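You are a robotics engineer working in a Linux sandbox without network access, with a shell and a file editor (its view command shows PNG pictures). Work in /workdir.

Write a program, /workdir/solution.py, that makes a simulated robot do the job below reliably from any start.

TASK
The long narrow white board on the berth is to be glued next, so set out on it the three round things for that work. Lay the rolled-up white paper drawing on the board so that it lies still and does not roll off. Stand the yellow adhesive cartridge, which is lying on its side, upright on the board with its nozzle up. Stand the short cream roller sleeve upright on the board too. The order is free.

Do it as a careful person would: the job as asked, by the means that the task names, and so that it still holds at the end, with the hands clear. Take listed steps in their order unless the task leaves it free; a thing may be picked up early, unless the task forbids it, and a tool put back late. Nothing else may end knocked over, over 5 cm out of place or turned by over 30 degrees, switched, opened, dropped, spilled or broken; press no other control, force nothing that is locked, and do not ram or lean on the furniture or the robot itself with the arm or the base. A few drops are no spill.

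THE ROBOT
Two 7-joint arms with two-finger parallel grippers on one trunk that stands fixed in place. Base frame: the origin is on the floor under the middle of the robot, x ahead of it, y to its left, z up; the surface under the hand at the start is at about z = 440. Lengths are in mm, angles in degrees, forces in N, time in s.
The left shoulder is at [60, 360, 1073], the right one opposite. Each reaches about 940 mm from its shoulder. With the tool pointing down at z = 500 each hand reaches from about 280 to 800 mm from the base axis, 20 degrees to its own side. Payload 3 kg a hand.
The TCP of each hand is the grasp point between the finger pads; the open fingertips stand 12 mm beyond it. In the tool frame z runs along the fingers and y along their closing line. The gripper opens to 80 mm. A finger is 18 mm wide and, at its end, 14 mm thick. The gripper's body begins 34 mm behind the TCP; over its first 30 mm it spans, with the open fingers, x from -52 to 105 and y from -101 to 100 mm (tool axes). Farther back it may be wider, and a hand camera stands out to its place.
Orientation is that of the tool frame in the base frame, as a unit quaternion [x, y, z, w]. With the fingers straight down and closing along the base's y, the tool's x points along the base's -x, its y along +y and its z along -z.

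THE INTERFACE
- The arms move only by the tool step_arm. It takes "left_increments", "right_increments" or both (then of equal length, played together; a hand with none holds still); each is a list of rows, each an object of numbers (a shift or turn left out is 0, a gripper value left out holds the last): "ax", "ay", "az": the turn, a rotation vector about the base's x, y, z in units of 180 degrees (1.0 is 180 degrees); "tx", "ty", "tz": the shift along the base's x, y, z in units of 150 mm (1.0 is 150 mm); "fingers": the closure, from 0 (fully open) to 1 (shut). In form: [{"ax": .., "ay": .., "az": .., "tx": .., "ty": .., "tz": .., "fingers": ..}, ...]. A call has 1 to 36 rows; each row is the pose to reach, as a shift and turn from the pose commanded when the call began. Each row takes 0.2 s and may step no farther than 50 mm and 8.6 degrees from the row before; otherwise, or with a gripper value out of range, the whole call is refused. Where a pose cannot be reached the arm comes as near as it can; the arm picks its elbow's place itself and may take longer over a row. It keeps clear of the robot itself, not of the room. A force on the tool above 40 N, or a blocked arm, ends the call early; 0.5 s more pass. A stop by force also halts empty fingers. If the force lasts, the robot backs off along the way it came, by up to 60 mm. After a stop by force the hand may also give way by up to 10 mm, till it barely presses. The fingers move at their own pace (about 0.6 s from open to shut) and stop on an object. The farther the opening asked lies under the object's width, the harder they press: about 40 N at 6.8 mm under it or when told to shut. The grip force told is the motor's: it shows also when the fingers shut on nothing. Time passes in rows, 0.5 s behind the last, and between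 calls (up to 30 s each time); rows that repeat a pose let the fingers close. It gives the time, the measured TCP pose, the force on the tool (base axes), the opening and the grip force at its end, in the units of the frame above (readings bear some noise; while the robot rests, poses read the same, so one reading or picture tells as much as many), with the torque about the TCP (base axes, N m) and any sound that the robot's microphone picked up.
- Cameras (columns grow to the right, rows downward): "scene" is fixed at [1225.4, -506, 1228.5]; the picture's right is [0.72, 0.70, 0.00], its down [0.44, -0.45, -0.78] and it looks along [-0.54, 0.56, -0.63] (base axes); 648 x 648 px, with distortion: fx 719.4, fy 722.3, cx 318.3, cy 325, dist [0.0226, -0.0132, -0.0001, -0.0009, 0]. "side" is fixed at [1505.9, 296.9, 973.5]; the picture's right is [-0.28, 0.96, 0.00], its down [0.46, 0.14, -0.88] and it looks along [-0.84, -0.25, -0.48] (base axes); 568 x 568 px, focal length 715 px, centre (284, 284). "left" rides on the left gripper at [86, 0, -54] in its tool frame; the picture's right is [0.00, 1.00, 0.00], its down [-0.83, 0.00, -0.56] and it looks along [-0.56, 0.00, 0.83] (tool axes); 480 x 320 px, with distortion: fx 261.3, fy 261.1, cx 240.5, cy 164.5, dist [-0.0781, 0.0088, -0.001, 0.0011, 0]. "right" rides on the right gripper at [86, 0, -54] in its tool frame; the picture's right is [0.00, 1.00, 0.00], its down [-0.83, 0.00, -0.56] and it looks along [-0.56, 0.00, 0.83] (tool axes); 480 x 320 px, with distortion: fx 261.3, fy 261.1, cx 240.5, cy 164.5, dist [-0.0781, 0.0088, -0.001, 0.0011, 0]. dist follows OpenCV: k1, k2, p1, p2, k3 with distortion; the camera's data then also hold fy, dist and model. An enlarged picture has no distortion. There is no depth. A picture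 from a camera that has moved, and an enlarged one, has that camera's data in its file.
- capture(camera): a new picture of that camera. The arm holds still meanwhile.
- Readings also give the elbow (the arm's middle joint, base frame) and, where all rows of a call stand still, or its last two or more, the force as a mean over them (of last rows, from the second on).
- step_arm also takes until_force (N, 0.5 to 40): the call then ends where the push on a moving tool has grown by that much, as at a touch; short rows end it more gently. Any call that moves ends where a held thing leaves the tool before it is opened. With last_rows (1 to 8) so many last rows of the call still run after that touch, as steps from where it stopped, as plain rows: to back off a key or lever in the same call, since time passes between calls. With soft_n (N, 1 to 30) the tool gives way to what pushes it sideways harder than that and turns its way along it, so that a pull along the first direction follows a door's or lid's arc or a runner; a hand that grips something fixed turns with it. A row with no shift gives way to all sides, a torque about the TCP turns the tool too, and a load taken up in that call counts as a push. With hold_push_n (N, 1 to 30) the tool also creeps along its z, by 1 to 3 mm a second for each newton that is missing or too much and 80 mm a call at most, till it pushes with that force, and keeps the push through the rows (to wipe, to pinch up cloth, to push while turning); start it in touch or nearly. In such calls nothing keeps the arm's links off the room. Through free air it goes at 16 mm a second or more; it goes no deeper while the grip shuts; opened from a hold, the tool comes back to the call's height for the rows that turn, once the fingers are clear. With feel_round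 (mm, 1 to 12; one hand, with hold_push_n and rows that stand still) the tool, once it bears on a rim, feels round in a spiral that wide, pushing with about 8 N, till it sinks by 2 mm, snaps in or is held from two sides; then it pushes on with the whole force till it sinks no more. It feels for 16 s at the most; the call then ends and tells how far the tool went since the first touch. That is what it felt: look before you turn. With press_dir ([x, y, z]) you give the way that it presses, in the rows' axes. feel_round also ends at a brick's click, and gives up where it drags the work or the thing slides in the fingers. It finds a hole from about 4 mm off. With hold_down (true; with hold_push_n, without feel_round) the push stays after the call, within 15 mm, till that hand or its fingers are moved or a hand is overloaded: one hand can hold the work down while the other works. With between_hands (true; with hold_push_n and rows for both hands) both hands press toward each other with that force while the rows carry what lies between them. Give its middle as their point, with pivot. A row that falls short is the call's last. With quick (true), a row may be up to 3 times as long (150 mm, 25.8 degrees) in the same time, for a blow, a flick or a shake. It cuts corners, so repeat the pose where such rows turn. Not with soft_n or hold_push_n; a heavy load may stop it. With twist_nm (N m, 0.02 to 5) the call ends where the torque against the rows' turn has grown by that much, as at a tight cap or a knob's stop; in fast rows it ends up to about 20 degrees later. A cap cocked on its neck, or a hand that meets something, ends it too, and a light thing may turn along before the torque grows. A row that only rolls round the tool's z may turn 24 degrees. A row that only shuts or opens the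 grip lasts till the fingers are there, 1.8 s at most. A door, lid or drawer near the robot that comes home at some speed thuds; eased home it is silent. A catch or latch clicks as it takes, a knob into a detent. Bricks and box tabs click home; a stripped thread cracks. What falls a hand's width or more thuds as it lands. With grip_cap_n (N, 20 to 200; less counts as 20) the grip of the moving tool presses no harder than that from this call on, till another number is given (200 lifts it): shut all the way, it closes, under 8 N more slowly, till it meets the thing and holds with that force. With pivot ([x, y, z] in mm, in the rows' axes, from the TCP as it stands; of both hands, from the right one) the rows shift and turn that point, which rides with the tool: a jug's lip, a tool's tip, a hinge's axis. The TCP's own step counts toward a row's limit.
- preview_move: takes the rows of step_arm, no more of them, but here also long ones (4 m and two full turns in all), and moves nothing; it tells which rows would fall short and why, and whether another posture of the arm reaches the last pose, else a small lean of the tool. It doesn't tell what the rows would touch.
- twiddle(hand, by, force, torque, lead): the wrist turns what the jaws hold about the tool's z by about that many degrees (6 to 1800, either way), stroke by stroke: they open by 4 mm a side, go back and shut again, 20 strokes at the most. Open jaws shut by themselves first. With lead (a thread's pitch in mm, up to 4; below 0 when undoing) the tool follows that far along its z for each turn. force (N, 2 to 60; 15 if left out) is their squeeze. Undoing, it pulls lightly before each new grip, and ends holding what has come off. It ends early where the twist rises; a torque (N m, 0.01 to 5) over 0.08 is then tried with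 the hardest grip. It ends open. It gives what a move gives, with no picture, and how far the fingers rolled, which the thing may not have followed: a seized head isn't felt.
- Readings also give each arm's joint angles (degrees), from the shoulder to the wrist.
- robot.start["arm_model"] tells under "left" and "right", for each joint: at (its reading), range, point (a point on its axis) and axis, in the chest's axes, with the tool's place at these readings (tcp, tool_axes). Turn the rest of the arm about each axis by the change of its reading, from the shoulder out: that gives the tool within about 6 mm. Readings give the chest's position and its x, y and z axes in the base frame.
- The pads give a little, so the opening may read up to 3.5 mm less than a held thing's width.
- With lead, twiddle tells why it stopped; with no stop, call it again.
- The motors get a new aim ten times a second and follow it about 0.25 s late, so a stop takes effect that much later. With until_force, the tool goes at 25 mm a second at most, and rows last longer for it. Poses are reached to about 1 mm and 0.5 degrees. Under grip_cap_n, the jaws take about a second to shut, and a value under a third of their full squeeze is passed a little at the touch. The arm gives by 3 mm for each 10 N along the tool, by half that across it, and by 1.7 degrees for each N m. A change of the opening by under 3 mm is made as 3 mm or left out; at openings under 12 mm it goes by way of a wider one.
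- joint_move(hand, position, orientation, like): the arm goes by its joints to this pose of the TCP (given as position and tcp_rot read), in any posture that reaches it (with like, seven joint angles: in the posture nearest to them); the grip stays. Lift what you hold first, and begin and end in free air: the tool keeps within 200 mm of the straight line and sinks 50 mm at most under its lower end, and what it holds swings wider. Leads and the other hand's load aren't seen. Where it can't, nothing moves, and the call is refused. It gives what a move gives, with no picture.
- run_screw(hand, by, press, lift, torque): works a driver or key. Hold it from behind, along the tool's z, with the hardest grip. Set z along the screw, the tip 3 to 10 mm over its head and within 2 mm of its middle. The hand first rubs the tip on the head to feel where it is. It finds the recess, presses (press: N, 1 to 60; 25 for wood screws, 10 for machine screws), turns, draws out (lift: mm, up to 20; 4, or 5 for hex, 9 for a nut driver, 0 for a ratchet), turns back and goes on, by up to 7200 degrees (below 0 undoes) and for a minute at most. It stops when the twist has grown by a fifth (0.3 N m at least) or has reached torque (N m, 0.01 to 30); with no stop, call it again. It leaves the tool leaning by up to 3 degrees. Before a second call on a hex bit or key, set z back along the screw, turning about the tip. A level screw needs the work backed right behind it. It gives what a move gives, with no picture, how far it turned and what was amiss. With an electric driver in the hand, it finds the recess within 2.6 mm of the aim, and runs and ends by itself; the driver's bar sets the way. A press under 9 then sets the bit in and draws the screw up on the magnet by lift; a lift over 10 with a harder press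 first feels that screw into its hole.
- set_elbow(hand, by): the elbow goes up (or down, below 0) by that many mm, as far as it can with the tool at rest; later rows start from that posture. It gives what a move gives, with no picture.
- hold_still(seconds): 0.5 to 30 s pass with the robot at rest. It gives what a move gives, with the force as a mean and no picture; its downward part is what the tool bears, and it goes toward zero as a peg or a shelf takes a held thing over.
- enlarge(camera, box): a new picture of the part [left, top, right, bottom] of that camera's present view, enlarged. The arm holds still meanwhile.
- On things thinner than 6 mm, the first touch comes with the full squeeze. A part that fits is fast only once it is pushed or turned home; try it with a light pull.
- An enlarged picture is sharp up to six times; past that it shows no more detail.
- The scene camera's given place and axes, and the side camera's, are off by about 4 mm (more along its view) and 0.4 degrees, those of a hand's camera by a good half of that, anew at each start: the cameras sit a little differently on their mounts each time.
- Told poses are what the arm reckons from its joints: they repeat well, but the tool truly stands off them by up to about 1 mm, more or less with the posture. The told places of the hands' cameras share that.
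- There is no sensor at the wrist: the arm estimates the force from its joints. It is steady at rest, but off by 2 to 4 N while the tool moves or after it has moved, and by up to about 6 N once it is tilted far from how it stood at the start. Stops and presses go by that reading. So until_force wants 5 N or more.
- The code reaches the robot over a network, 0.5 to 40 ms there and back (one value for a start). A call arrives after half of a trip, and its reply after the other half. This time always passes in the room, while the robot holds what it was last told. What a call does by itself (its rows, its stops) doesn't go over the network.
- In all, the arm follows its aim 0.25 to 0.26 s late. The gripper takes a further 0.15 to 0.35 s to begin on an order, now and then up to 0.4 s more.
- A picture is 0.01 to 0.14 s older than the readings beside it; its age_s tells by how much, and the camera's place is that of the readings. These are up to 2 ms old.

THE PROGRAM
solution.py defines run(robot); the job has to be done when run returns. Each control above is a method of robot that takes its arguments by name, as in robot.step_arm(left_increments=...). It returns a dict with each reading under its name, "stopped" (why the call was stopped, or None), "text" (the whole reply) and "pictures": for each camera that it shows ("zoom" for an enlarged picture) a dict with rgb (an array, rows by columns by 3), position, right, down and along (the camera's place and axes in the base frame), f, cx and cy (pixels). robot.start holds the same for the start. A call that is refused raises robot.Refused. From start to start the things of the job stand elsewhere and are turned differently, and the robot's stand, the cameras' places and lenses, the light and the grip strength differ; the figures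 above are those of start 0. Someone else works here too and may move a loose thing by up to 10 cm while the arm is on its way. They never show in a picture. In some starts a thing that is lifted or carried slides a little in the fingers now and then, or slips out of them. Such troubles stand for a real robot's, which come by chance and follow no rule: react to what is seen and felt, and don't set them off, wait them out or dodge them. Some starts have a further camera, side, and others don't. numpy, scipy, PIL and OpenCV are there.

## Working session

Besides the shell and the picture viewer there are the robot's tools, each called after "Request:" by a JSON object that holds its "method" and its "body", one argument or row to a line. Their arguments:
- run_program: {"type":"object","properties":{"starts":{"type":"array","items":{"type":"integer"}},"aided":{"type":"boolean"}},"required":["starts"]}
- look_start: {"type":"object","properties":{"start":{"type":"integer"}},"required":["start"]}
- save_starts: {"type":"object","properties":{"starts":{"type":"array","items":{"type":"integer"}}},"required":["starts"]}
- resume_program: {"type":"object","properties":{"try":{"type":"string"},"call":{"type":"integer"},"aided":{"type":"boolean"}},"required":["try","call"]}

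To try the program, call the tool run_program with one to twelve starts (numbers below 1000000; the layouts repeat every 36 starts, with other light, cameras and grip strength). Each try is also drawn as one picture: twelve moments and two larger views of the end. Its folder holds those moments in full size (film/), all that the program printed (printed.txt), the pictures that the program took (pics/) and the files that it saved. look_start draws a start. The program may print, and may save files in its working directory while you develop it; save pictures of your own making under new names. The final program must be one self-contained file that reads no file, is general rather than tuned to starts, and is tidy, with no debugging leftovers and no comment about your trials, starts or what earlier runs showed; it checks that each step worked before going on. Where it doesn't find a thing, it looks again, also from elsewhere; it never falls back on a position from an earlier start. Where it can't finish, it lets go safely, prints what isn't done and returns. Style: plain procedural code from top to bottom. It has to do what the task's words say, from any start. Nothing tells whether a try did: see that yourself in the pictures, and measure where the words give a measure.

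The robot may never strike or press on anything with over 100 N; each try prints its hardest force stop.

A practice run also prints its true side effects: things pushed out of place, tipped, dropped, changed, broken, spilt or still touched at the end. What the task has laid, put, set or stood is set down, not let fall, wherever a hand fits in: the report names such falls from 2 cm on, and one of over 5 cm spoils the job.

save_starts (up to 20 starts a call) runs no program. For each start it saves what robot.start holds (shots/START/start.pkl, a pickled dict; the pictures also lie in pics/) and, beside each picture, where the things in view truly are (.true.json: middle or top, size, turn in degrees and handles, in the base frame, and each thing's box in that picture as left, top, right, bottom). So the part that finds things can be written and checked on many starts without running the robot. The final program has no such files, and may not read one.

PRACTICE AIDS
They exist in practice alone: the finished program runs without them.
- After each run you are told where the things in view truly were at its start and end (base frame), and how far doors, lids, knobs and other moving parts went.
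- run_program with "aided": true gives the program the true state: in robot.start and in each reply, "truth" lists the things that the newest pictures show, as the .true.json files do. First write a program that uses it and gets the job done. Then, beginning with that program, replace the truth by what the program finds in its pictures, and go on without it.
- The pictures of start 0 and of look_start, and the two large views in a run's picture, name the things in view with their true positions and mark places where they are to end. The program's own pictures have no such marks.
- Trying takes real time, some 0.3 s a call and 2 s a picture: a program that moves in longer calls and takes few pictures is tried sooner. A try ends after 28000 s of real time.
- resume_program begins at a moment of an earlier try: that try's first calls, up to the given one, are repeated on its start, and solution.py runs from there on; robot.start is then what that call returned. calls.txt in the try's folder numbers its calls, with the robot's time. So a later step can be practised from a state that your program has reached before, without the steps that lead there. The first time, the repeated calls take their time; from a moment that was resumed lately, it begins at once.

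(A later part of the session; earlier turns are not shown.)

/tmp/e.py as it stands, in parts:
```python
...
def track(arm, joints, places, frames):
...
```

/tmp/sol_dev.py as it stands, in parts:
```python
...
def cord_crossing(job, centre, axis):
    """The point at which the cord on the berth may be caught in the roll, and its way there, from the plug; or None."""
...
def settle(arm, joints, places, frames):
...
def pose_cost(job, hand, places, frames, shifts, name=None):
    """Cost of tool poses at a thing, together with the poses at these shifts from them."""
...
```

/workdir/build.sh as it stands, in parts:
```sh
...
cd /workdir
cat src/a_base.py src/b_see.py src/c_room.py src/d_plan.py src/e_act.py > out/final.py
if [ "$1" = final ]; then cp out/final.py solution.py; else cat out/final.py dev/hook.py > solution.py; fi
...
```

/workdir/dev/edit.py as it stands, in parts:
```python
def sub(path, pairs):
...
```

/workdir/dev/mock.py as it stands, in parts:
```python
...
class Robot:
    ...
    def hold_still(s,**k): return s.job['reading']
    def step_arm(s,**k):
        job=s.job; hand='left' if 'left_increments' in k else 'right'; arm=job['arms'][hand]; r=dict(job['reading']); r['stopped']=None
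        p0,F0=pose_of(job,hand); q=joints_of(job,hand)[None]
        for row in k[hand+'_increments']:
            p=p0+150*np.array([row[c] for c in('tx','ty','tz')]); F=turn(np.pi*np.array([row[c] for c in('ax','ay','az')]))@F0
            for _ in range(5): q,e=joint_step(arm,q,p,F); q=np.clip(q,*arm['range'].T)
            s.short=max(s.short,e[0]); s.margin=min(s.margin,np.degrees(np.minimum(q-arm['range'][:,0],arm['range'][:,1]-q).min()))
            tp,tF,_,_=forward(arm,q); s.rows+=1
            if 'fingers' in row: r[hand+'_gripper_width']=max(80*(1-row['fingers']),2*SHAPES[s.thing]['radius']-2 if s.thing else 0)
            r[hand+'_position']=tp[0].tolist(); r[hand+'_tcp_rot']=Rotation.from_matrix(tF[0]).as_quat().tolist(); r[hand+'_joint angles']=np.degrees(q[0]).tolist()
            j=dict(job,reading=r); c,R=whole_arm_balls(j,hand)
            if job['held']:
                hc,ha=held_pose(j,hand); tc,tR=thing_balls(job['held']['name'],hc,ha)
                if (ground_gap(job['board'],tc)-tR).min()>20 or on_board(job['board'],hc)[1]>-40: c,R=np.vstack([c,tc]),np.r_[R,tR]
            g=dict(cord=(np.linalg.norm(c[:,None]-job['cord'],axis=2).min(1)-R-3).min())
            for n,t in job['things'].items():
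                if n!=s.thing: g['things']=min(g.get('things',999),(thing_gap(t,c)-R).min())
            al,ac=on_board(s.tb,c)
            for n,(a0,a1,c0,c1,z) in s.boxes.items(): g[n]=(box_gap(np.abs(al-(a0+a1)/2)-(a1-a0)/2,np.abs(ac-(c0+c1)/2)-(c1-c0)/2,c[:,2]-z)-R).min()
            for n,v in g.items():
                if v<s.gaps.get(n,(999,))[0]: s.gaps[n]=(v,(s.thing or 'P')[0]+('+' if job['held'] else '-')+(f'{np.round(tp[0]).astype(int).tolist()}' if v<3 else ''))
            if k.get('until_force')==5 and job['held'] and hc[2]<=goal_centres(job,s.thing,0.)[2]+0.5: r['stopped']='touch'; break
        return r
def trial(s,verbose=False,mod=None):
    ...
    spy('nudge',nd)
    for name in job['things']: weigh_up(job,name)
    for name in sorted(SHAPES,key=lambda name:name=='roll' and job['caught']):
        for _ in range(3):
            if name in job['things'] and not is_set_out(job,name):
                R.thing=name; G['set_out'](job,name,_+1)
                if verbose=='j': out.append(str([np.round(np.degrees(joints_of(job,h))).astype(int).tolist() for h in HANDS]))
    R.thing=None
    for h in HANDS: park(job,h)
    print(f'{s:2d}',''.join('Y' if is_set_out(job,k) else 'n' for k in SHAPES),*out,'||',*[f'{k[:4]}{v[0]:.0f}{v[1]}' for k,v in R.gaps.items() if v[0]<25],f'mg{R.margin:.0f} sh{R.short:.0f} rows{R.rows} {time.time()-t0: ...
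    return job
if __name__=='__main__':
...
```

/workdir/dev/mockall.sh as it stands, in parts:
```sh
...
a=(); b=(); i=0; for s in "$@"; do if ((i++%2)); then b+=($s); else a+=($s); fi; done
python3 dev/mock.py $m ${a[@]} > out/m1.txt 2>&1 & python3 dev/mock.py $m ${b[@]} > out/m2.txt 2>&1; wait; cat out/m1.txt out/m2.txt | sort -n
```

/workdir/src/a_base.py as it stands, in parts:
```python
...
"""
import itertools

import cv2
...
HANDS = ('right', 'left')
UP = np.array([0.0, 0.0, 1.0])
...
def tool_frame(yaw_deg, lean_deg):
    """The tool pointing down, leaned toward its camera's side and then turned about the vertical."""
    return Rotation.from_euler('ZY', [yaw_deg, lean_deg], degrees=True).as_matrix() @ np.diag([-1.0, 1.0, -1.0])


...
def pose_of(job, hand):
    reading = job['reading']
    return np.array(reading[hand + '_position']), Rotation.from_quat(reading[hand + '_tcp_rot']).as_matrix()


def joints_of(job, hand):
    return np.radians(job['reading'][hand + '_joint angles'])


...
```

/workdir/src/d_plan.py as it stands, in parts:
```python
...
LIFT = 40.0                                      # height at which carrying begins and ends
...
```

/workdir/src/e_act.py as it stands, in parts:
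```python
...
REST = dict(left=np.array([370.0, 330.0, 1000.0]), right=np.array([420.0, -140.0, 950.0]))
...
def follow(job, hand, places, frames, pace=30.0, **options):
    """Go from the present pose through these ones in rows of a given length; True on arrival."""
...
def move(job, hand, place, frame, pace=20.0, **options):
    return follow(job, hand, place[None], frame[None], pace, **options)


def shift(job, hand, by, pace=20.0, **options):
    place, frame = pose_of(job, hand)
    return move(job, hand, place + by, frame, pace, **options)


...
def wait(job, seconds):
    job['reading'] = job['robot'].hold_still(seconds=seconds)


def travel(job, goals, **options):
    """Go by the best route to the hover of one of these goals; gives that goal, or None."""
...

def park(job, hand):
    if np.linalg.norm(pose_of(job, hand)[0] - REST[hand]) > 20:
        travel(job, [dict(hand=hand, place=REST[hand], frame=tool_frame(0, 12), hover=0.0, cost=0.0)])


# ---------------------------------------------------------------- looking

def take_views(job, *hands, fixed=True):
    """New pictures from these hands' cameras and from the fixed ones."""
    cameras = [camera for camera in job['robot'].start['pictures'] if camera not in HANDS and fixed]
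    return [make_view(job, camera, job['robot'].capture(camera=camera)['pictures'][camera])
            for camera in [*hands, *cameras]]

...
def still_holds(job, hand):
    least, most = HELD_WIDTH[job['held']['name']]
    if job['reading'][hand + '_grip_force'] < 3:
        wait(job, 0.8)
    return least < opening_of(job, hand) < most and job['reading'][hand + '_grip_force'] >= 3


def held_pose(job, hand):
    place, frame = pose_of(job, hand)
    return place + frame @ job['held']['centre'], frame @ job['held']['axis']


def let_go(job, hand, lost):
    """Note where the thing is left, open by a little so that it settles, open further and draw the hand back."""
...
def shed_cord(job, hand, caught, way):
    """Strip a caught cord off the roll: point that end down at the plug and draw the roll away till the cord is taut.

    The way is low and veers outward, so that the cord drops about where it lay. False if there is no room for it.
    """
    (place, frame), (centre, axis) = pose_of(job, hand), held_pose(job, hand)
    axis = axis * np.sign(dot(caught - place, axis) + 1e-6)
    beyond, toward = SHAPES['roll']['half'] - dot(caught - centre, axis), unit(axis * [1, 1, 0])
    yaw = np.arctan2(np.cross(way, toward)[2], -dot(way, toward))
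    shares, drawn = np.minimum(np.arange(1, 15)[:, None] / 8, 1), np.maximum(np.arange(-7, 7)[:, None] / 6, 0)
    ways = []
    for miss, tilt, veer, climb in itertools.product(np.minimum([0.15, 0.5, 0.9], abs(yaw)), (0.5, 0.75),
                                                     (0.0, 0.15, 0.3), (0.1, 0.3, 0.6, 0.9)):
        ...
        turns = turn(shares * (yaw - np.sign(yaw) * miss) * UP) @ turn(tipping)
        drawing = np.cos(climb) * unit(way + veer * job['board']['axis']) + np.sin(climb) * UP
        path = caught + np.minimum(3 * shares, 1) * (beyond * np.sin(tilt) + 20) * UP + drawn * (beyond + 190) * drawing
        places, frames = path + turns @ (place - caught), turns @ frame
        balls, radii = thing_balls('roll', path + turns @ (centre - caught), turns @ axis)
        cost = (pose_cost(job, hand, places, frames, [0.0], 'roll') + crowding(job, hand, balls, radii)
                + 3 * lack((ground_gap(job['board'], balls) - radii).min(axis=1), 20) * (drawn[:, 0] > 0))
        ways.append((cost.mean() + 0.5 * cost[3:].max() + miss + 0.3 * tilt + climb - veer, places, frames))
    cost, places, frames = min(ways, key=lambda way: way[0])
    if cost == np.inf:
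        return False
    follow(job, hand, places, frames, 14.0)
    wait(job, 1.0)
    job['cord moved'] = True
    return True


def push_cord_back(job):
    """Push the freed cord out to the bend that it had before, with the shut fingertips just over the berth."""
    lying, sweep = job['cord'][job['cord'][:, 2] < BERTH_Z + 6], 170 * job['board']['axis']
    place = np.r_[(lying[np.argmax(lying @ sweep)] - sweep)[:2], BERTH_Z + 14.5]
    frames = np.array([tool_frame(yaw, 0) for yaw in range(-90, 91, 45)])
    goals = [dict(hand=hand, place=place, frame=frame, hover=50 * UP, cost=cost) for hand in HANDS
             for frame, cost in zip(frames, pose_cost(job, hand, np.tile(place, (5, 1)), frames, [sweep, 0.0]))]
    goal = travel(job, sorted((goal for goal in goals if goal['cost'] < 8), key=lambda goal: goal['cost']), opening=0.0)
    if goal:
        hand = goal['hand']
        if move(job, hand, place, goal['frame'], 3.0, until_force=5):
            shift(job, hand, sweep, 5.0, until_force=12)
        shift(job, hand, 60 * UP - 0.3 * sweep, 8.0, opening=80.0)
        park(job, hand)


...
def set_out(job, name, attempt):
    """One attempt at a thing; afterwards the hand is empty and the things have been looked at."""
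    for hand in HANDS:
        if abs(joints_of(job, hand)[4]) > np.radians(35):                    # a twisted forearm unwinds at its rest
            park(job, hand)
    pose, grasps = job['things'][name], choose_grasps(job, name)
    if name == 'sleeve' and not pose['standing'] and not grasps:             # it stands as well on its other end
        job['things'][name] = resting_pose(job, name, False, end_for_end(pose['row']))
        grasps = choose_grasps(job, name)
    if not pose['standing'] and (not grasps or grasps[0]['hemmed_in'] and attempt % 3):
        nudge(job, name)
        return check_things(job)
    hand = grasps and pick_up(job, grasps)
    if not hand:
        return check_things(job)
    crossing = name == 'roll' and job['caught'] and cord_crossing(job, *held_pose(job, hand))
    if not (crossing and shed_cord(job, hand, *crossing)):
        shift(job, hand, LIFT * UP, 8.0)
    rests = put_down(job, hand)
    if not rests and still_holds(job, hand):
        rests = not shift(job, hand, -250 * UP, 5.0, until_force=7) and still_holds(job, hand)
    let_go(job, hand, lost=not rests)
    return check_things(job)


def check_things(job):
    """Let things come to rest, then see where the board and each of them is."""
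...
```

```bash
cd /workdir; python3 /tmp/e.py; cat > /tmp/e2.py <<'E'
import sys; sys.path.insert(0,'dev')
from edit import sub
sub('src/e_act.py',[
(("def park(job, hand):","\n\n# ---------------------------------------------------------------- looking"),
'''def park(job, hand):
    """Take a hand to its rest. The upper arm is about upright there, so its twist can be undone on the spot."""
    goal = dict(hand=hand, place=REST[hand], frame=tool_frame(0, 12), hover=0.0, cost=0.0)
    if np.linalg.norm(pose_of(job, hand)[0] - REST[hand]) > 20 and travel(job, [goal]):
        reading = job['reading']
        first, second, twist, *others = reading[hand + '_joint angles']
        if abs(twist) > 10:
            with contextlib.suppress(job['robot'].Refused):
                job['reading'] = job['robot'].joint_move(hand=hand, position=reading[hand + '_position'],
                                                         orientation=reading[hand + '_tcp_rot'],
                                                         like=[first + twist, second, 0.0, *others])
'''),
("""    The way is low and veers outward, so that the cord drops about where it lay. False if there is no room for it.
""","""    The way is low and veers outward, so that the cord drops about where it lay. False if it can't be gone to its end.
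"""),
(("""    cost, places, frames = min(ways, key=lambda way: way[0])
""","def push_cord_back"),
"""    costs, places, frames = (np.array(part) for part in zip(*ways))
    costs += track(job['arms'][hand], joints_of(job, hand), places, frames)[1]
    best, job['cord moved'] = np.argmin(costs), True
    if costs[best] < np.inf and follow(job, hand, places[best], frames[best], 14.0):
        wait(job, 1.0)
        return True
    if still_holds(job, hand):
        job['failed grasps'].append((place, frame))
        move(job, hand, place, frame, 5.0, until_force=7)
    return False


"""),
(("""    frames = np.array([tool_frame(yaw, 0) for yaw in range(-90, 91, 45)])
""","""    goal = travel(job, sorted("""),
"""    frames = np.array([tool_frame(yaw, 0) for yaw in range(-90, 91, 45)])
    roomy = {**job, 'cord grid': job['cord grid'] + 25}                         # here the cord is meant to be touched
    goals = [dict(hand=hand, place=place, frame=frame, hover=50 * UP, cost=cost) for hand in HANDS
             for frame, cost in zip(frames, pose_cost(roomy, hand, np.tile(place, (5, 1)), frames, [sweep / 2, 0.0]))]
"""),
("""    crossing = name == 'roll' and job['caught'] and cord_crossing(job, *held_pose(job, hand))
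    if not (crossing and shed_cord(job, hand, *crossing)):
        shift(job, hand, LIFT * UP, 8.0)
""","""    crossing = name == 'roll' and job['caught'] and attempt < 6 and cord_crossing(job, *held_pose(job, hand))
    if not crossing:
        shift(job, hand, LIFT * UP, 8.0)
    elif not shed_cord(job, hand, *crossing):
        let_go(job, hand, lost=True)
        park(job, hand)
        return check_things(job)
"""),
])
sub('src/a_base.py',[("import itertools\n","import contextlib\nimport itertools\n")])
sub('dev/mock.py',[("""    def step_arm(s,**k):""","""    def joint_move(s,hand,position,orientation,like):
        r=dict(s.job['reading']); q,_=settle(s.job['arms'][hand],np.radians([like]),np.array([position]),Rotation.from_quat([orientation]).as_matrix()); r[hand+'_joint angles']=np.degrees(q[0]).tolist(); return r
    def step_arm(s,**k):"""),
("""    for h in HANDS: park(job,h)
""","""    for h in HANDS: park(job,h)
    if job.get('cord moved'): out.append('| PUSH'); R.thing=None; g0=dict(R.gaps); push_cord_back(job); R.gaps.update({k:v for k,v in g0.items() if k=='cord'})
"""),
])
E
python3 /tmp/e2.py; ./build.sh; awk 'length>120 {print FILENAME": "FNR": "length}' src/*.py; cd dev; python3 t_flip.py | cut -c1-100; cd ..; timeout 560 dev/mockall.sh j 380 378 188 216 233 149 197 209 167 362
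```

```text
1558 out/final.py
right 2.777836236206735 0.35754821896975886 [ 493. -254.  469.] [ 0.12 -0.06 -0.99]
    [-1, -7, 31, 143, 11, 54, 22]    [-2, -3, 31, 143, 8, 50, 21]    [-3, 2, 30, 142, 5, 46, 19]    
right 2.8699248823982404 0.3145894282198875 [ 528. -273.  474.] [ 0.12 -0.06 -0.99]
    [-1, -7, 31, 143, 11, 54, 22]    [-2, -4, 31, 144, 9, 49, 24]    [-3, 0, 31, 145, 7, 44, 26]    
149 YYY | S r1.2 h[-5.2, 0.0, 31.5] z[-0.2, 0.0, -1.0] x[-1.0, 0.0, 0.2] r0.1 @-326 1.1 z[-0.2, 0.0, -1.0] x[-1.0, 0.0, 0.2] r0.5 [[55, 55, 5, 107, 11, 24, 48], [6, -30, -1, 157, 1, 65, 4]] | C r2.2 h[-15.0, 0.0, 2.0] z[0.1, 0.2, -1.0] x[-1.0, 0.3, 0.0] r0.2 @-386 1.8 z[-0.5, 0.9, 0.0] x[0.0, -0.0, 1.0] r0.5 [[-11, 86, 35, 110, 53, 54, 10], [6, -30, -1, 157, 1, 65, 4]] r0.3 | R r4.4 h[40.0, 0.0, 2.0] z[0.0, -0.0, -1.0] x[0.1, -1.0, 0.0] r0.3 shedTruez[0.1, 0.5, -0.9] @-226 3.4 z[-0.0, -0.0, -1.0] x[-1.0, -0.1, 0.0] r0.4 [[61, 70, -11, 91, 29, 22, 26], [6, -30, -1, 157, 1, 65, 4]] r0.4 | PUSH r0.3 r0.3 || cord21r+ thin15r+ sock25r+ mg8 sh0 rows387 25s
167 YYY | S r1.2 h[-5.2, 0.0, 31.5] z[-0.2, 0.0, -1.0] x[-1.0, 0.0, 0.2] r0.2 @-326 1.1 z[-0.2, 0.0, -1.0] x[-1.0, 0.0, 0.2] r0.5 [[56, 59, 6, 97, 7, 29, 53], [4, -30, 0, 158, 1, 64, 4]] | C l2.2 h[-15.0, 0.0, 2.0] z[0.1, 0.2, -1.0] x[-1.0, 0.3, 0.0] r0.3 r0.4 @-386 1.7 z[-0.5, 0.9, 0.0] x[0.0, -0.0, 1.0] r0.5 [[31, -5, -1, 143, 7, 53, 25], [45, 88, 10, 64, -16, 119, 2]] | R r3.8 h[20.0, 0.0, 2.0] z[0.0, 0.0, -1.0] x[1.0, 0.1, 0.0] r0.3 r0.3 shedTruez[0.2, 0.6, -0.7] @-216 3.7 z[-0.0, -0.0, -1.0] x[-1.0, -0.1, 0.0] r0.5 [[71, 75, -19, 82, 40, 30, 26], [7, -30, -2, 157, 0, 65, 5]] r0.5 | PUSH r0.3 r0.3 || cord15r+ thin18r+ mg5 sh0 rows466 32s
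188 YYY | S r1.2 h[-0.0, 0.0, 32.0] z[-0.0, -0.0, -1.0] x[-0.9, -0.5, 0.0] r0.1 @-326 1.1 z[-0.0, -0.0, -1.0] x[-0.9, -0.5, 0.0] r0.5 [[56, 55, 2, 107, -5, 18, 32], [8, -30, -3, 157, 0, 65, 5]] | C r2.5 h[-25.0, 0.0, 2.0] z[0.1, 0.2, -1.0] x[-1.0, 0.3, 0.0] r0.2 @-386 1.5 z[-0.3, 0.9, 0.0] x[0.0, -0.0, 1.0] r0.5 [[-17, 86, 37, 112, 60, 50, 5], [8, -30, -3, 157, 0, 65, 5]] r0.3 | R r6.8 h[40.0, 0.0, 2.0] z[0.0, -0.0, -1.0] x[1.0, -0.3, 0.0] r0.3 shedTruez[-0.0, 0.5, -0.9] @-226 6.0 z[-0.0, -0.0, -1.0] x[-1.0, -0.1, 0.0] r0.4 [[58, 73, -13, 83, 28, 27, 25], [8, -30, -3, 157, 0, 65, 5]] r0.4 | PUSH r0.3 r0.3 || cord14r+ thin15r+ plug11r- mg2 sh0 rows422 24s
197 YYY | S l1.4 h[-5.2, 0.0, 31.5] z[0.0, 0.2, -1.0] x[0.2, 1.0, 0.2] r0.2 r0.4 @-326 1.2 z[-0.2, 0.0, -1.0] x[-1.0, 0.2, 0.2] r0.4 [[20, -6, 9, 143, 8, 54, 24], [24, 44, 3, 150, -8, -3, 24]] | C l2.2 h[-15.0, 0.0, 2.0] z[0.1, 0.2, -1.0] x[-1.0, 0.3, 0.0] r0.2 @-386 1.7 z[-0.5, 0.9, 0.0] x[0.0, -0.0, 1.0] r0.5 [[20, -6, 9, 143, 8, 54, 24], [51, 87, 2, 65, -10, 117, -2]] | R r4.1 h[40.0, 0.0, 2.0] z[0.0, -0.0, -1.0] x[0.9, 0.5, 0.0] r0.4 r0.3 shedTruez[0.1, 0.5, -0.9] @-226 3.3 z[-0.0, 0.0, -1.0] x[-1.0, -0.1, 0.0] r0.5 [[72, 77, -22, 79, 43, 32, 24], [8, -30, -3, 157, 0, 65, 6]] r0.5 | PUSH r0.3 r0.3 || cord16r+ thin15r+ mg4 sh0 rows466 27s
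209 YYY | S r1.0 h[-0.0, 0.0, 32.0] z[-0.0, 0.0, -1.0] x[-0.9, 0.5, 0.0] r0.1 @-316 1.0 z[-0.0, 0.0, -1.0] x[-0.9, 0.5, 0.0] r0.4 [[65, 51, -4, 120, 17, 10, 76], [9, -30, -4, 158, -1, 64, 7]] | C r1.1 h[-15.0, 0.0, 2.0] z[-0.0, 0.0, -1.0] x[-1.0, 0.3, 0.0] r0.2 @-386 0.7 z[-0.5, 0.9, 0.0] x[0.0, -0.0, 1.0] r0.4 [[-16, 84, 32, 114, 49, 55, 9], [9, -30, -4, 158, -1, 64, 7]] r0.3 | R r3.2 h[40.0, 0.0, 2.0] z[0.0, -0.0, -1.0] x[1.0, -0.2, 0.0] r0.3 shedTruez[0.2, 0.7, -0.7] @-216 2.6 z[-0.0, 0.0, -1.0] x[-1.0, -0.1, 0.0] r0.5 [[62, 68, -13, 98, 40, 19, 14], [9, -30, -4, 158, -1, 64, 7]] r0.4 | PUSH r0.3 r0.3 || cord18r+ thin15r+ mg7 sh0 rows419 24s
216 YYY | S r1.1 h[-0.0, 0.0, 32.0] z[-0.0, 0.0, -1.0] x[-1.0, 0.0, 0.0] r0.1 @-326 1.1 z[-0.0, 0.0, -1.0] x[-1.0, 0.0, 0.0] r0.5 [[65, 57, 0, 103, 1, 20, 64], [2, -30, 3, 157, 3, 65, 3]] | C l2.2 h[-15.0, 0.0, 2.0] z[0.1, 0.2, -1.0] x[-1.0, 0.3, 0.0] r0.3 r0.4 @-386 1.7 z[-0.5, 0.9, 0.0] x[0.0, -0.0, 1.0] r0.5 [[33, -5, -3, 143, 7, 53, 25], [44, 89, 13, 64, -18, 120, 4]] | R r4.1 h[40.0, 0.0, 2.0] z[0.0, -0.0, -1.0] x[0.8, -0.6, 0.0] r0.3 r0.2 shedTruez[0.1, 0.5, -0.9] @-226 3.6 z[-0.0, -0.0, -1.0] x[-1.0, -0.1, 0.0] r0.5 [[68, 75, -17, 81, 35, 29, 27], [1, -30, 4, 157, 3, 65, 3]] r0.5 | PUSH r0.3 r0.3 || cord19r+ thin15r+ mg5 sh0 rows444 28s
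233 YYY | S l1.5 h[10.3, 0.0, 30.2] z[0.3, -0.0, -0.9] x[-0.9, 0.0, -0.3] r0.2 r0.4 @-326 1.3 z[-0.1, 0.3, -0.9] x[0.3, -0.9, -0.3] r0.4 [[29, -5, 0, 143, 7, 53, 25], [9, 47, 18, 138, -69, 30, -157]] r0.3 | C l2.2 h[-15.0, 0.0, 2.0] z[0.1, 0.2, -1.0] x[-1.0, 0.3, 0.0] r0.4 @-386 1.7 z[-0.5, 0.9, 0.0] x[0.0, -0.0, 1.0] r0.5 [[29, -5, 0, 143, 7, 53, 25], [43, 88, 13, 65, -18, 119, 4]] | R r4.6 h[40.0, 0.0, 2.0] z[0.0, -0.0, -1.0] x[0.9, 0.5, 0.0] r0.3 r0.2 shedTruez[0.1, 0.7, -0.7] @-216 3.0 z[-0.0, 0.0, -1.0] x[-1.0, -0.1, 0.0] r0.4 [[69, 77, -20, 78, 39, 32, 26], [0, -30, 5, 157, 3, 65, 2]] r0.5 | PUSH r0.3 r0.3 || cord17r+ thin18r+ mg2 sh0 rows532 32s
362 YYY | S r1.2 h[-0.0, 0.0, 32.0] z[-0.0, 0.0, -1.0] x[-1.0, 0.0, 0.0] r0.1 @-326 1.1 z[-0.0, 0.0, -1.0] x[-1.0, 0.0, 0.0] r0.5 [[60, 55, -2, 107, 5, 18, 54], [5, -30, 0, 157, 1, 65, 4]] | C r2.0 h[-15.0, 0.0, 2.0] z[0.1, 0.2, -1.0] x[-1.0, 0.3, 0.0] r0.2 @-386 1.5 z[0.2, 1.0, 0.0] x[-0.0, -0.0, 1.0] r0.8 [[-8, 84, 27, 122, 107, 68, -30], [5, -30, 0, 157, 1, 65, 4]] r0.3 | R r3.7 h[20.0, 0.0, 2.0] z[0.0, -0.0, -1.0] x[1.0, 0.2, 0.0] r0.3 shedTruez[0.2, 0.5, -0.9] @-216 3.5 z[-0.0, 0.0, -1.0] x[-1.0, -0.1, 0.0] r0.4 [[64, 74, -18, 84, 39, 29, 19], [5, -30, 0, 157, 1, 65, 4]] r0.5 | PUSH r0.3 r0.3 || cord20r+ thin17r+ mg0 sh84 rows451 25s
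378 YYY | S r1.8 h[10.3, 0.0, 30.2] z[0.3, 0.1, -0.9] x[-0.9, -0.3, -0.3] r0.4 @-326 1.2 z[0.2, 0.3, -0.9] x[-0.5, -0.8, -0.3] r0.4 [[62, 58, -11, 118, -32, -18, 31], [7, -30, -2, 157, 0, 65, 5]] | C r2.2 h[-15.0, 0.0, 2.0] z[0.1, 0.2, -1.0] x[-1.0, 0.3, 0.0] r0.2 @-386 1.5 z[0.2, 1.0, 0.0] x[-0.0, -0.0, 1.0] r0.9 [[-13, 87, 30, 122, 104, 63, -31], [7, -30, -2, 157, 0, 65, 5]] r0.3 | R r6.9 h[40.0, 0.0, 2.0] z[-0.0, -0.0, -1.0] x[0.2, -1.0, 0.0] r0.3 shedTruez[0.2, 0.7, -0.7] @-226 4.6 z[-0.0, 0.0, -1.0] x[-1.0, -0.1, 0.0] r0.5 [[51, 72, -6, 84, 13, 25, 33], [7, -30, -2, 157, 0, 65, 5]] r0.3 | PUSH r0.3 r0.3 || cord15r+ thin15r+ mg0 sh5 rows431 24s
380 YYY | S r1.0 h[-0.0, 0.0, 32.0] z[-0.0, 0.0, -1.0] x[-1.0, 0.0, 0.0] r0.1 @-326 1.0 z[-0.0, 0.0, -1.0] x[-1.0, 0.0, 0.0] r0.4 [[62, 53, 0, 112, 0, 14, 62], [6, -30, -1, 157, 1, 65, 4]] | C r2.0 h[-15.0, 0.0, 2.0] z[-0.0, 0.0, -1.0] x[-1.0, 0.3, 0.0] r0.2 @-386 1.6 z[-0.5, 0.9, 0.0] x[0.0, -0.0, 1.0] r0.5 [[-11, 87, 35, 110, 53, 53, 10], [6, -30, -1, 157, 1, 65, 4]] r0.3 | R r2.9 h[40.0, 0.0, 2.0] z[0.0, -0.0, -1.0] x[0.9, -0.4, 0.0] r0.3 shedTruez[0.2, 0.5, -0.9] @-216 2.3 z[-0.0, -0.0, -1.0] x[-1.0, -0.1, 0.0] r0.4 [[65, 72, -16, 89, 39, 25, 20], [6, -30, -1, 157, 1, 65, 4]] r0.4 | PUSH r0.3 r0.3 || cord19r+ thin18r+ mg8 sh0 rows416 27s
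```

```bash
cd /workdir; cat > dev/t_short.py <<'E'
import sys; sys.path.insert(0,'/workdir/dev')
import mock; from mock import *
import traceback
o=Robot.step_arm
def sa(s,**k):
    b=s.short; s.short=0; h='left' if 'left_increments' in k else 'right'; q0=np.round(s.job['reading'][h+'_joint angles']).astype(int).tolist()
    r=o(s,**k)
    if s.short>3: print('short',round(s.short),[f.name for f in traceback.extract_stack()[-7:-2]],q0,np.round(r[h+'_joint angles']).astype(int).tolist(),np.round(r[h+'_position']))
    s.short=max(b,s.short); return r
Robot.step_arm=sa
for s in sys.argv[1:]: trial(int(s))
E
python3 dev/t_short.py 362 & python3 dev/t_short.py 378; wait
```

```text
short 5 ['trial', 'push_cord_back', 'shift', 'move', 'follow'] [28, 86, -2, 79, 7, 15, 22] [25, 99, -3, 48, 5, 33, 21] [671. -93. 458.]
378 YYY | S r1.8 r0.4 @-326 1.2 r0.4 | C r2.2 r0.2 @-386 1.5 r0.9 r0.3 | R r6.9 r0.3 shedTruez[0.2, 0.7, -0.7] @-226 4.6 r0.5 r0.3 | PUSH r0.3 r0.3 || cord15r+ thin15r+ mg0 sh5 rows431 22s
short 84 ['trial', 'push_cord_back', 'shift', 'move', 'follow'] [30, 88, -2, 74, 6, 18, 24] [26, 99, -3, 37, 4, 38, 24] [724. -48. 527.]
362 YYY | S r1.2 r0.1 @-326 1.1 r0.5 | C r2.0 r0.2 @-386 1.5 r0.8 r0.3 | R r3.7 r0.3 shedTruez[0.2, 0.5, -0.9] @-216 3.5 r0.4 r0.5 | PUSH r0.3 r0.3 || cord20r+ thin17r+ mg0 sh84 rows451 24s
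```

Request:
{"method": "run_program", "body": {
  "starts": [380,385,386,387,388,389,390,391,392,393,394,395]
}}

```text
start 380: the program ran to its end; ended at 391 s after 196 calls; force stops 0; side effects: none; picture: runs/039_start380/film.png
truly, at the start (base frame, mm): roller sleeve middle [684.0, -74.0, 490.0], turned -109.0 degrees; lining board middle [650.0, 136.0, 473.0], turned -86.0 degrees; rolled joinery drawing middle [507.0, -267.0, 467.0], turned 156.0 degrees; bonding adhesive cartridge middle [488.0, -30.0, 463.0], turned -108.0 degrees; work light cord middle [590.0, 23.0, 800.0]; oak wedge middle [560.0, 340.0, 454.0], turned -103.0 degrees; brass tee middle [483.0, 339.0, 459.0], turned -95.0 degrees; lining board middle [670.0, 148.0, 451.0], turned -88.0 degrees; brass hinge middle [560.0, 455.0, 447.0], turned -79.0 degrees; parts crate middle [430.0, 395.0, 502.0], turned -87.0 degrees; bronze union middle [590.0, 505.0, 469.0], turned -90.0 degrees; door catch middle [475.0, 455.0, 455.0], turned -99.0 degrees; oak wedge middle [390.0, 340.0, 454.0], turned -99.0 degrees; deck cleat middle [390.0, 455.0, 460.0], turned -87.0 degrees; brass elbow middle [310.0, 335.0, 460.0], turned -89.0 degrees; drawing sheet middle [900.0, -90.0, 440.0], its own corners [[818.0, 72.0, 440.0], [720.0, -113.0, 440.0], [982.0, -253.0, 440.0], [1080.0, -67.0, 440.0]], 100% lying open
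truly, at the end (base frame, mm): roller sleeve middle [326.0, 141.0, 534.0], turned -109.0 degrees; lining board middle [650.0, 136.0, 473.0], turned -86.0 degrees; rolled joinery drawing middle [437.0, 96.0, 500.0], turned 3.0 degrees; bonding adhesive cartridge middle [261.0, 111.0, 600.0], turned -149.0 degrees; work light cord middle [572.0, 45.0, 797.0]

start 385: the program ran to its end; ended at 182 s after 88 calls; force stops 0; side effects: none; picture: runs/039_start385/film.png
truly, at the start (base frame, mm): roller sleeve middle [680.0, -190.0, 490.0], turned -5.0 degrees; lining board middle [650.0, 136.0, 473.0], turned -86.0 degrees; rolled joinery drawing middle [353.0, -278.0, 456.0], turned 49.0 degrees; bonding adhesive cartridge middle [488.0, -30.0, 463.0], turned -108.0 degrees; oak wedge middle [560.0, 340.0, 454.0], turned -103.0 degrees; work light plug middle [350.0, -500.0, 482.0], turned 0.0 degrees; work light cord middle [570.0, 23.0, 796.0]; parts crate middle [430.0, 395.0, 502.0], turned -87.0 degrees; brass hinge middle [560.0, 455.0, 447.0], turned -79.0 degrees; lining board middle [670.0, 148.0, 451.0], turned -88.0 degrees; bronze union middle [590.0, 505.0, 469.0], turned -90.0 degrees; door catch middle [475.0, 455.0, 455.0], turned -99.0 degrees; deck cleat middle [390.0, 455.0, 460.0], turned -87.0 degrees; brass hinge middle [305.0, 455.0, 447.0], turned -102.0 degrees
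truly, at the end (base frame, mm): roller sleeve middle [326.0, 141.0, 534.0], turned -7.0 degrees; lining board middle [650.0, 136.0, 473.0], turned -86.0 degrees; rolled joinery drawing middle [450.0, 96.0, 500.0], turned 4.0 degrees; bonding adhesive cartridge middle [262.0, 97.0, 600.0], turned -143.0 degrees; work light cord middle [557.0, 25.0, 795.0]

start 386: the program ran to its end; ended at 179 s after 85 calls; force stops 0; side effects: none; picture: runs/039_start386/film.png
truly, at the start (base frame, mm): roller sleeve middle [694.0, -265.0, 490.0], turned 13.0 degrees; lining board middle [650.0, 136.0, 473.0], turned -86.0 degrees; rolled joinery drawing middle [394.0, -305.0, 456.0], turned -84.0 degrees; bonding adhesive cartridge middle [488.0, -30.0, 463.0], turned -108.0 degrees; work light cord middle [583.0, 41.0, 798.0]; lining board middle [670.0, 148.0, 451.0], turned -88.0 degrees; oak wedge middle [560.0, 340.0, 454.0], turned -103.0 degrees; parts crate middle [430.0, 395.0, 502.0], turned -87.0 degrees; brass hinge middle [560.0, 455.0, 447.0], turned -79.0 degrees; bronze union middle [590.0, 505.0, 469.0], turned -90.0 degrees; door catch middle [475.0, 455.0, 455.0], turned -99.0 degrees; deck cleat middle [390.0, 455.0, 460.0], turned -87.0 degrees; work light plug middle [350.0, -500.0, 482.0], turned 0.0 degrees
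truly, at the end (base frame, mm): roller sleeve middle [334.0, 141.0, 534.0], turned 11.0 degrees; lining board middle [650.0, 136.0, 473.0], turned -86.0 degrees; rolled joinery drawing middle [448.0, 100.0, 500.0], turned 4.0 degrees; bonding adhesive cartridge middle [263.0, 101.0, 600.0], turned -165.0 degrees; work light cord middle [548.0, 39.0, 793.0]

start 387: the program ran to its end; ended at 170 s after 86 calls; force stops 0; side effects: none; picture: runs/039_start387/film.png
truly, at the start (base frame, mm): roller sleeve middle [674.0, -242.0, 490.0], turned 18.0 degrees; lining board middle [650.0, 86.0, 473.0], turned -86.0 degrees; rolled joinery drawing middle [398.0, -338.0, 456.0], turned -16.0 degrees; bonding adhesive cartridge middle [488.0, -80.0, 463.0], turned -108.0 degrees; work light cord middle [591.0, -27.0, 799.0]; lining board middle [670.0, 98.0, 451.0], turned -88.0 degrees; oak wedge middle [560.0, 290.0, 454.0], turned -103.0 degrees; brass tee middle [483.0, 289.0, 459.0], turned -95.0 degrees; work light plug middle [350.0, -550.0, 482.0], turned 0.0 degrees; small clamp middle [298.0, -114.0, 449.0], turned -80.0 degrees; parts crate middle [430.0, 345.0, 502.0], turned -87.0 degrees; brass hinge middle [560.0, 405.0, 447.0], turned -79.0 degrees; oak wedge middle [390.0, 290.0, 454.0], turned -99.0 degrees; bronze union middle [590.0, 455.0, 469.0], turned -90.0 degrees; door catch middle [475.0, 405.0, 455.0], turned -99.0 degrees
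truly, at the end (base frame, mm): roller sleeve middle [329.0, 100.0, 534.0], turned 130.0 degrees; lining board middle [650.0, 86.0, 473.0], turned -86.0 degrees; rolled joinery drawing middle [444.0, 54.0, 500.0], turned 3.0 degrees; bonding adhesive cartridge middle [252.0, 76.0, 600.0], turned -153.0 degrees; work light cord middle [547.0, -10.0, 793.0]

start 388: the simulator could not run this start; take another

start 389: the program ran to its end; ended at 214 s after 94 calls; force stops 0; side effects: none; picture: runs/039_start389/film.png
truly, at the start (base frame, mm): roller sleeve middle [697.0, -97.0, 490.0], turned 15.0 degrees; lining board middle [650.0, 86.0, 473.0], turned -86.0 degrees; rolled joinery drawing middle [516.0, -261.0, 461.0], turned -11.0 degrees; bonding adhesive cartridge middle [488.0, -80.0, 463.0], turned -108.0 degrees; oak wedge middle [560.0, 290.0, 454.0], turned -103.0 degrees; brass tee middle [483.0, 289.0, 459.0], turned -95.0 degrees; work light cord middle [573.0, -24.0, 796.0]; brass hinge middle [560.0, 405.0, 447.0], turned -79.0 degrees; parts crate middle [430.0, 345.0, 502.0], turned -87.0 degrees; bronze union middle [590.0, 455.0, 469.0], turned -90.0 degrees; door catch middle [475.0, 405.0, 455.0], turned -99.0 degrees; lining board middle [670.0, 98.0, 451.0], turned -88.0 degrees; oak wedge middle [390.0, 290.0, 454.0], turned -99.0 degrees; work light plug middle [350.0, -550.0, 482.0], turned 0.0 degrees; deck cleat middle [390.0, 405.0, 460.0], turned -87.0 degrees; small clamp middle [298.0, -114.0, 449.0], turned -80.0 degrees
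truly, at the end (base frame, mm): roller sleeve middle [335.0, 87.0, 534.0], turned 15.0 degrees; lining board middle [650.0, 86.0, 473.0], turned -86.0 degrees; rolled joinery drawing middle [433.0, 44.0, 500.0], turned -176.0 degrees; bonding adhesive cartridge middle [270.0, 42.0, 600.0], turned -165.0 degrees; work light cord middle [546.0, -6.0, 794.0]

start 390: the program ran to its end; ended at 178 s after 84 calls; force stops 0; side effects: none; picture: runs/039_start390/film.png
truly, at the start (base frame, mm): roller sleeve middle [682.0, -73.0, 490.0], turned 142.0 degrees; lining board middle [650.0, 136.0, 473.0], turned -86.0 degrees; rolled joinery drawing middle [378.0, -324.0, 456.0], turned 55.0 degrees; bonding adhesive cartridge middle [488.0, -30.0, 463.0], turned -108.0 degrees; work light cord middle [597.0, 29.0, 801.0]; lining board middle [670.0, 148.0, 451.0], turned -88.0 degrees; oak wedge middle [560.0, 340.0, 454.0], turned -103.0 degrees; parts crate middle [430.0, 395.0, 502.0], turned -87.0 degrees; brass hinge middle [560.0, 455.0, 447.0], turned -79.0 degrees; work light plug middle [350.0, -500.0, 482.0], turned 0.0 degrees; bronze union middle [590.0, 505.0, 469.0], turned -90.0 degrees; oak wedge middle [390.0, 340.0, 454.0], turned -99.0 degrees; door catch middle [475.0, 455.0, 455.0], turned -99.0 degrees
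truly, at the end (base frame, mm): roller sleeve middle [331.0, 140.0, 534.0], turned -108.0 degrees; lining board middle [650.0, 136.0, 473.0], turned -86.0 degrees; rolled joinery drawing middle [446.0, 94.0, 500.0], turned 3.0 degrees; bonding adhesive cartridge middle [266.0, 95.0, 600.0], turned -157.0 degrees; work light cord middle [549.0, 36.0, 793.0]

start 391: the program ran to its end; ended at 215 s after 90 calls; force stops 0; side effects: none; picture: runs/039_start391/film.png
truly, at the start (base frame, mm): roller sleeve middle [687.0, 12.0, 490.0], turned -129.0 degrees; lining board middle [650.0, 136.0, 473.0], turned -86.0 degrees; rolled joinery drawing middle [346.0, -323.0, 456.0], turned 65.0 degrees; bonding adhesive cartridge middle [488.0, -30.0, 463.0], turned -108.0 degrees; work light cord middle [581.0, 28.0, 797.0]; oak wedge middle [560.0, 340.0, 454.0], turned -103.0 degrees; brass tee middle [483.0, 339.0, 459.0], turned -95.0 degrees; lining board middle [670.0, 148.0, 451.0], turned -87.0 degrees; parts crate middle [430.0, 395.0, 502.0], turned -87.0 degrees; brass hinge middle [560.0, 455.0, 447.0], turned -79.0 degrees; bronze union middle [590.0, 505.0, 469.0], turned -90.0 degrees; door catch middle [475.0, 455.0, 455.0], turned -99.0 degrees; oak wedge middle [390.0, 340.0, 454.0], turned -99.0 degrees; small clamp middle [298.0, -64.0, 449.0], turned -80.0 degrees
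truly, at the end (base frame, mm): roller sleeve middle [327.0, 140.0, 534.0], turned -29.0 degrees; lining board middle [650.0, 136.0, 473.0], turned -86.0 degrees; rolled joinery drawing middle [449.0, 95.0, 500.0], turned 4.0 degrees; bonding adhesive cartridge middle [260.0, 97.0, 600.0], turned -174.0 degrees; work light cord middle [555.0, 26.0, 795.0]

start 392: the program ran to its end; ended at 182 s after 86 calls; force stops 0; side effects: none; picture: runs/039_start392/film.png
truly, at the start (base frame, mm): roller sleeve middle [706.0, -283.0, 490.0], turned 107.0 degrees; lining board middle [650.0, 136.0, 473.0], turned -86.0 degrees; rolled joinery drawing middle [345.0, -235.0, 456.0], turned -27.0 degrees; bonding adhesive cartridge middle [488.0, -30.0, 463.0], turned -108.0 degrees; work light cord middle [575.0, 51.0, 798.0]; oak wedge middle [560.0, 340.0, 454.0], turned -103.0 degrees; lining board middle [670.0, 148.0, 451.0], turned -88.0 degrees; brass tee middle [483.0, 339.0, 459.0], turned -95.0 degrees; parts crate middle [430.0, 395.0, 502.0], turned -87.0 degrees; brass hinge middle [560.0, 455.0, 447.0], turned -79.0 degrees; bronze union middle [590.0, 505.0, 469.0], turned -90.0 degrees; door catch middle [475.0, 455.0, 455.0], turned -99.0 degrees; oak wedge middle [390.0, 340.0, 454.0], turned -99.0 degrees; deck cleat middle [390.0, 455.0, 460.0], turned -87.0 degrees; brass elbow middle [310.0, 335.0, 460.0], turned -89.0 degrees; work light plug middle [350.0, -500.0, 482.0], turned 0.0 degrees
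truly, at the end (base frame, mm): roller sleeve middle [334.0, 139.0, 534.0], turned 107.0 degrees; lining board middle [650.0, 136.0, 473.0], turned -86.0 degrees; rolled joinery drawing middle [450.0, 93.0, 500.0], turned 4.0 degrees; bonding adhesive cartridge middle [266.0, 96.0, 600.0], turned -156.0 degrees; work light cord middle [546.0, 42.0, 793.0]

start 393: the program ran to its end; ended at 178 s after 86 calls; force stops 0; side effects: none; picture: runs/039_start393/film.png
truly, at the start (base frame, mm): roller sleeve middle [674.0, -23.0, 490.0], turned -19.0 degrees; lining board middle [650.0, 136.0, 473.0], turned -86.0 degrees; rolled joinery drawing middle [334.0, -282.0, 456.0], turned 104.0 degrees; bonding adhesive cartridge middle [488.0, -30.0, 463.0], turned -108.0 degrees; work light cord middle [592.0, 41.0, 800.0]; lining board middle [670.0, 148.0, 451.0], turned -88.0 degrees; oak wedge middle [560.0, 340.0, 454.0], turned -103.0 degrees; parts crate middle [430.0, 395.0, 502.0], turned -87.0 degrees; brass hinge middle [560.0, 455.0, 447.0], turned -79.0 degrees; work light plug middle [350.0, -500.0, 482.0], turned 0.0 degrees; bronze union middle [590.0, 505.0, 469.0], turned -90.0 degrees; small clamp middle [298.0, -64.0, 449.0], turned -80.0 degrees; door catch middle [475.0, 455.0, 455.0], turned -99.0 degrees
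truly, at the end (base frame, mm): roller sleeve middle [325.0, 138.0, 534.0], turned -19.0 degrees; lining board middle [650.0, 136.0, 473.0], turned -86.0 degrees; rolled joinery drawing middle [437.0, 92.0, 500.0], turned -176.0 degrees; bonding adhesive cartridge middle [268.0, 96.0, 600.0], turned -155.0 degrees; work light cord middle [548.0, 40.0, 793.0]

start 394: the program ran to its end; ended at 180 s after 86 calls; force stops 0; side effects: none; picture: runs/039_start394/film.png
truly, at the start (base frame, mm): roller sleeve middle [662.0, -183.0, 490.0], turned -21.0 degrees; lining board middle [650.0, 136.0, 473.0], turned -86.0 degrees; rolled joinery drawing middle [313.0, -322.0, 456.0], turned 29.0 degrees; bonding adhesive cartridge middle [488.0, -30.0, 463.0], turned -108.0 degrees; work light cord middle [585.0, 28.0, 798.0]; oak wedge middle [560.0, 340.0, 454.0], turned -103.0 degrees; lining board middle [670.0, 148.0, 451.0], turned -88.0 degrees; parts crate middle [430.0, 395.0, 502.0], turned -87.0 degrees; brass hinge middle [560.0, 455.0, 447.0], turned -79.0 degrees; bronze union middle [590.0, 505.0, 469.0], turned -90.0 degrees; door catch middle [475.0, 455.0, 455.0], turned -99.0 degrees; oak wedge middle [390.0, 340.0, 454.0], turned -99.0 degrees; deck cleat middle [390.0, 455.0, 460.0], turned -87.0 degrees; brass elbow middle [310.0, 335.0, 460.0], turned -89.0 degrees; work light plug middle [350.0, -500.0, 482.0], turned 0.0 degrees; dust cloth middle [750.0, -551.0, 441.0], its own corners [[616.0, -347.0, 441.0], [578.0, -708.0, 441.0], [876.0, -748.0, 441.0], [913.0, -387.0, 442.0]], 100% lying open
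truly, at the end (base frame, mm): roller sleeve middle [342.0, 140.0, 534.0], turned -21.0 degrees; lining board middle [650.0, 136.0, 473.0], turned -86.0 degrees; rolled joinery drawing middle [456.0, 102.0, 500.0], turned 4.0 degrees; bonding adhesive cartridge middle [280.0, 85.0, 600.0], turned -154.0 degrees; work light cord middle [556.0, 26.0, 795.0]

start 395: the program ran to its end; ended at 208 s after 101 calls; force stops 0; side effects: none; picture: runs/039_start395/film.png
truly, at the start (base frame, mm): roller sleeve middle [683.0, -175.0, 490.0], turned 125.0 degrees; lining board middle [650.0, 136.0, 473.0], turned -86.0 degrees; rolled joinery drawing middle [371.0, -306.0, 456.0], turned -146.0 degrees; bonding adhesive cartridge middle [488.0, -30.0, 463.0], turned -108.0 degrees; work light cord middle [572.0, 37.0, 796.0]; lining board middle [670.0, 148.0, 451.0], turned -88.0 degrees; oak wedge middle [560.0, 340.0, 454.0], turned -103.0 degrees; brass tee middle [483.0, 339.0, 459.0], turned -95.0 degrees; parts crate middle [430.0, 395.0, 502.0], turned -87.0 degrees; work light plug middle [350.0, -500.0, 482.0], turned 0.0 degrees; dust cloth middle [750.0, -551.0, 441.0], its own corners [[616.0, -347.0, 441.0], [578.0, -708.0, 441.0], [876.0, -748.0, 441.0], [913.0, -387.0, 442.0]], 100% lying open; brass hinge middle [560.0, 455.0, 447.0], turned -79.0 degrees; oak wedge middle [390.0, 340.0, 454.0], turned -99.0 degrees; door catch middle [475.0, 455.0, 455.0], turned -99.0 degrees; bronze union middle [590.0, 505.0, 469.0], turned -90.0 degrees; deck cleat middle [390.0, 455.0, 460.0], turned -87.0 degrees
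truly, at the end (base frame, mm): roller sleeve middle [332.0, 136.0, 534.0], turned 124.0 degrees; lining board middle [650.0, 136.0, 473.0], turned -86.0 degrees; rolled joinery drawing middle [448.0, 93.0, 500.0], turned -176.0 degrees; bonding adhesive cartridge middle [273.0, 81.0, 600.0], turned -162.0 degrees; work light cord middle [549.0, 37.0, 793.0]
```

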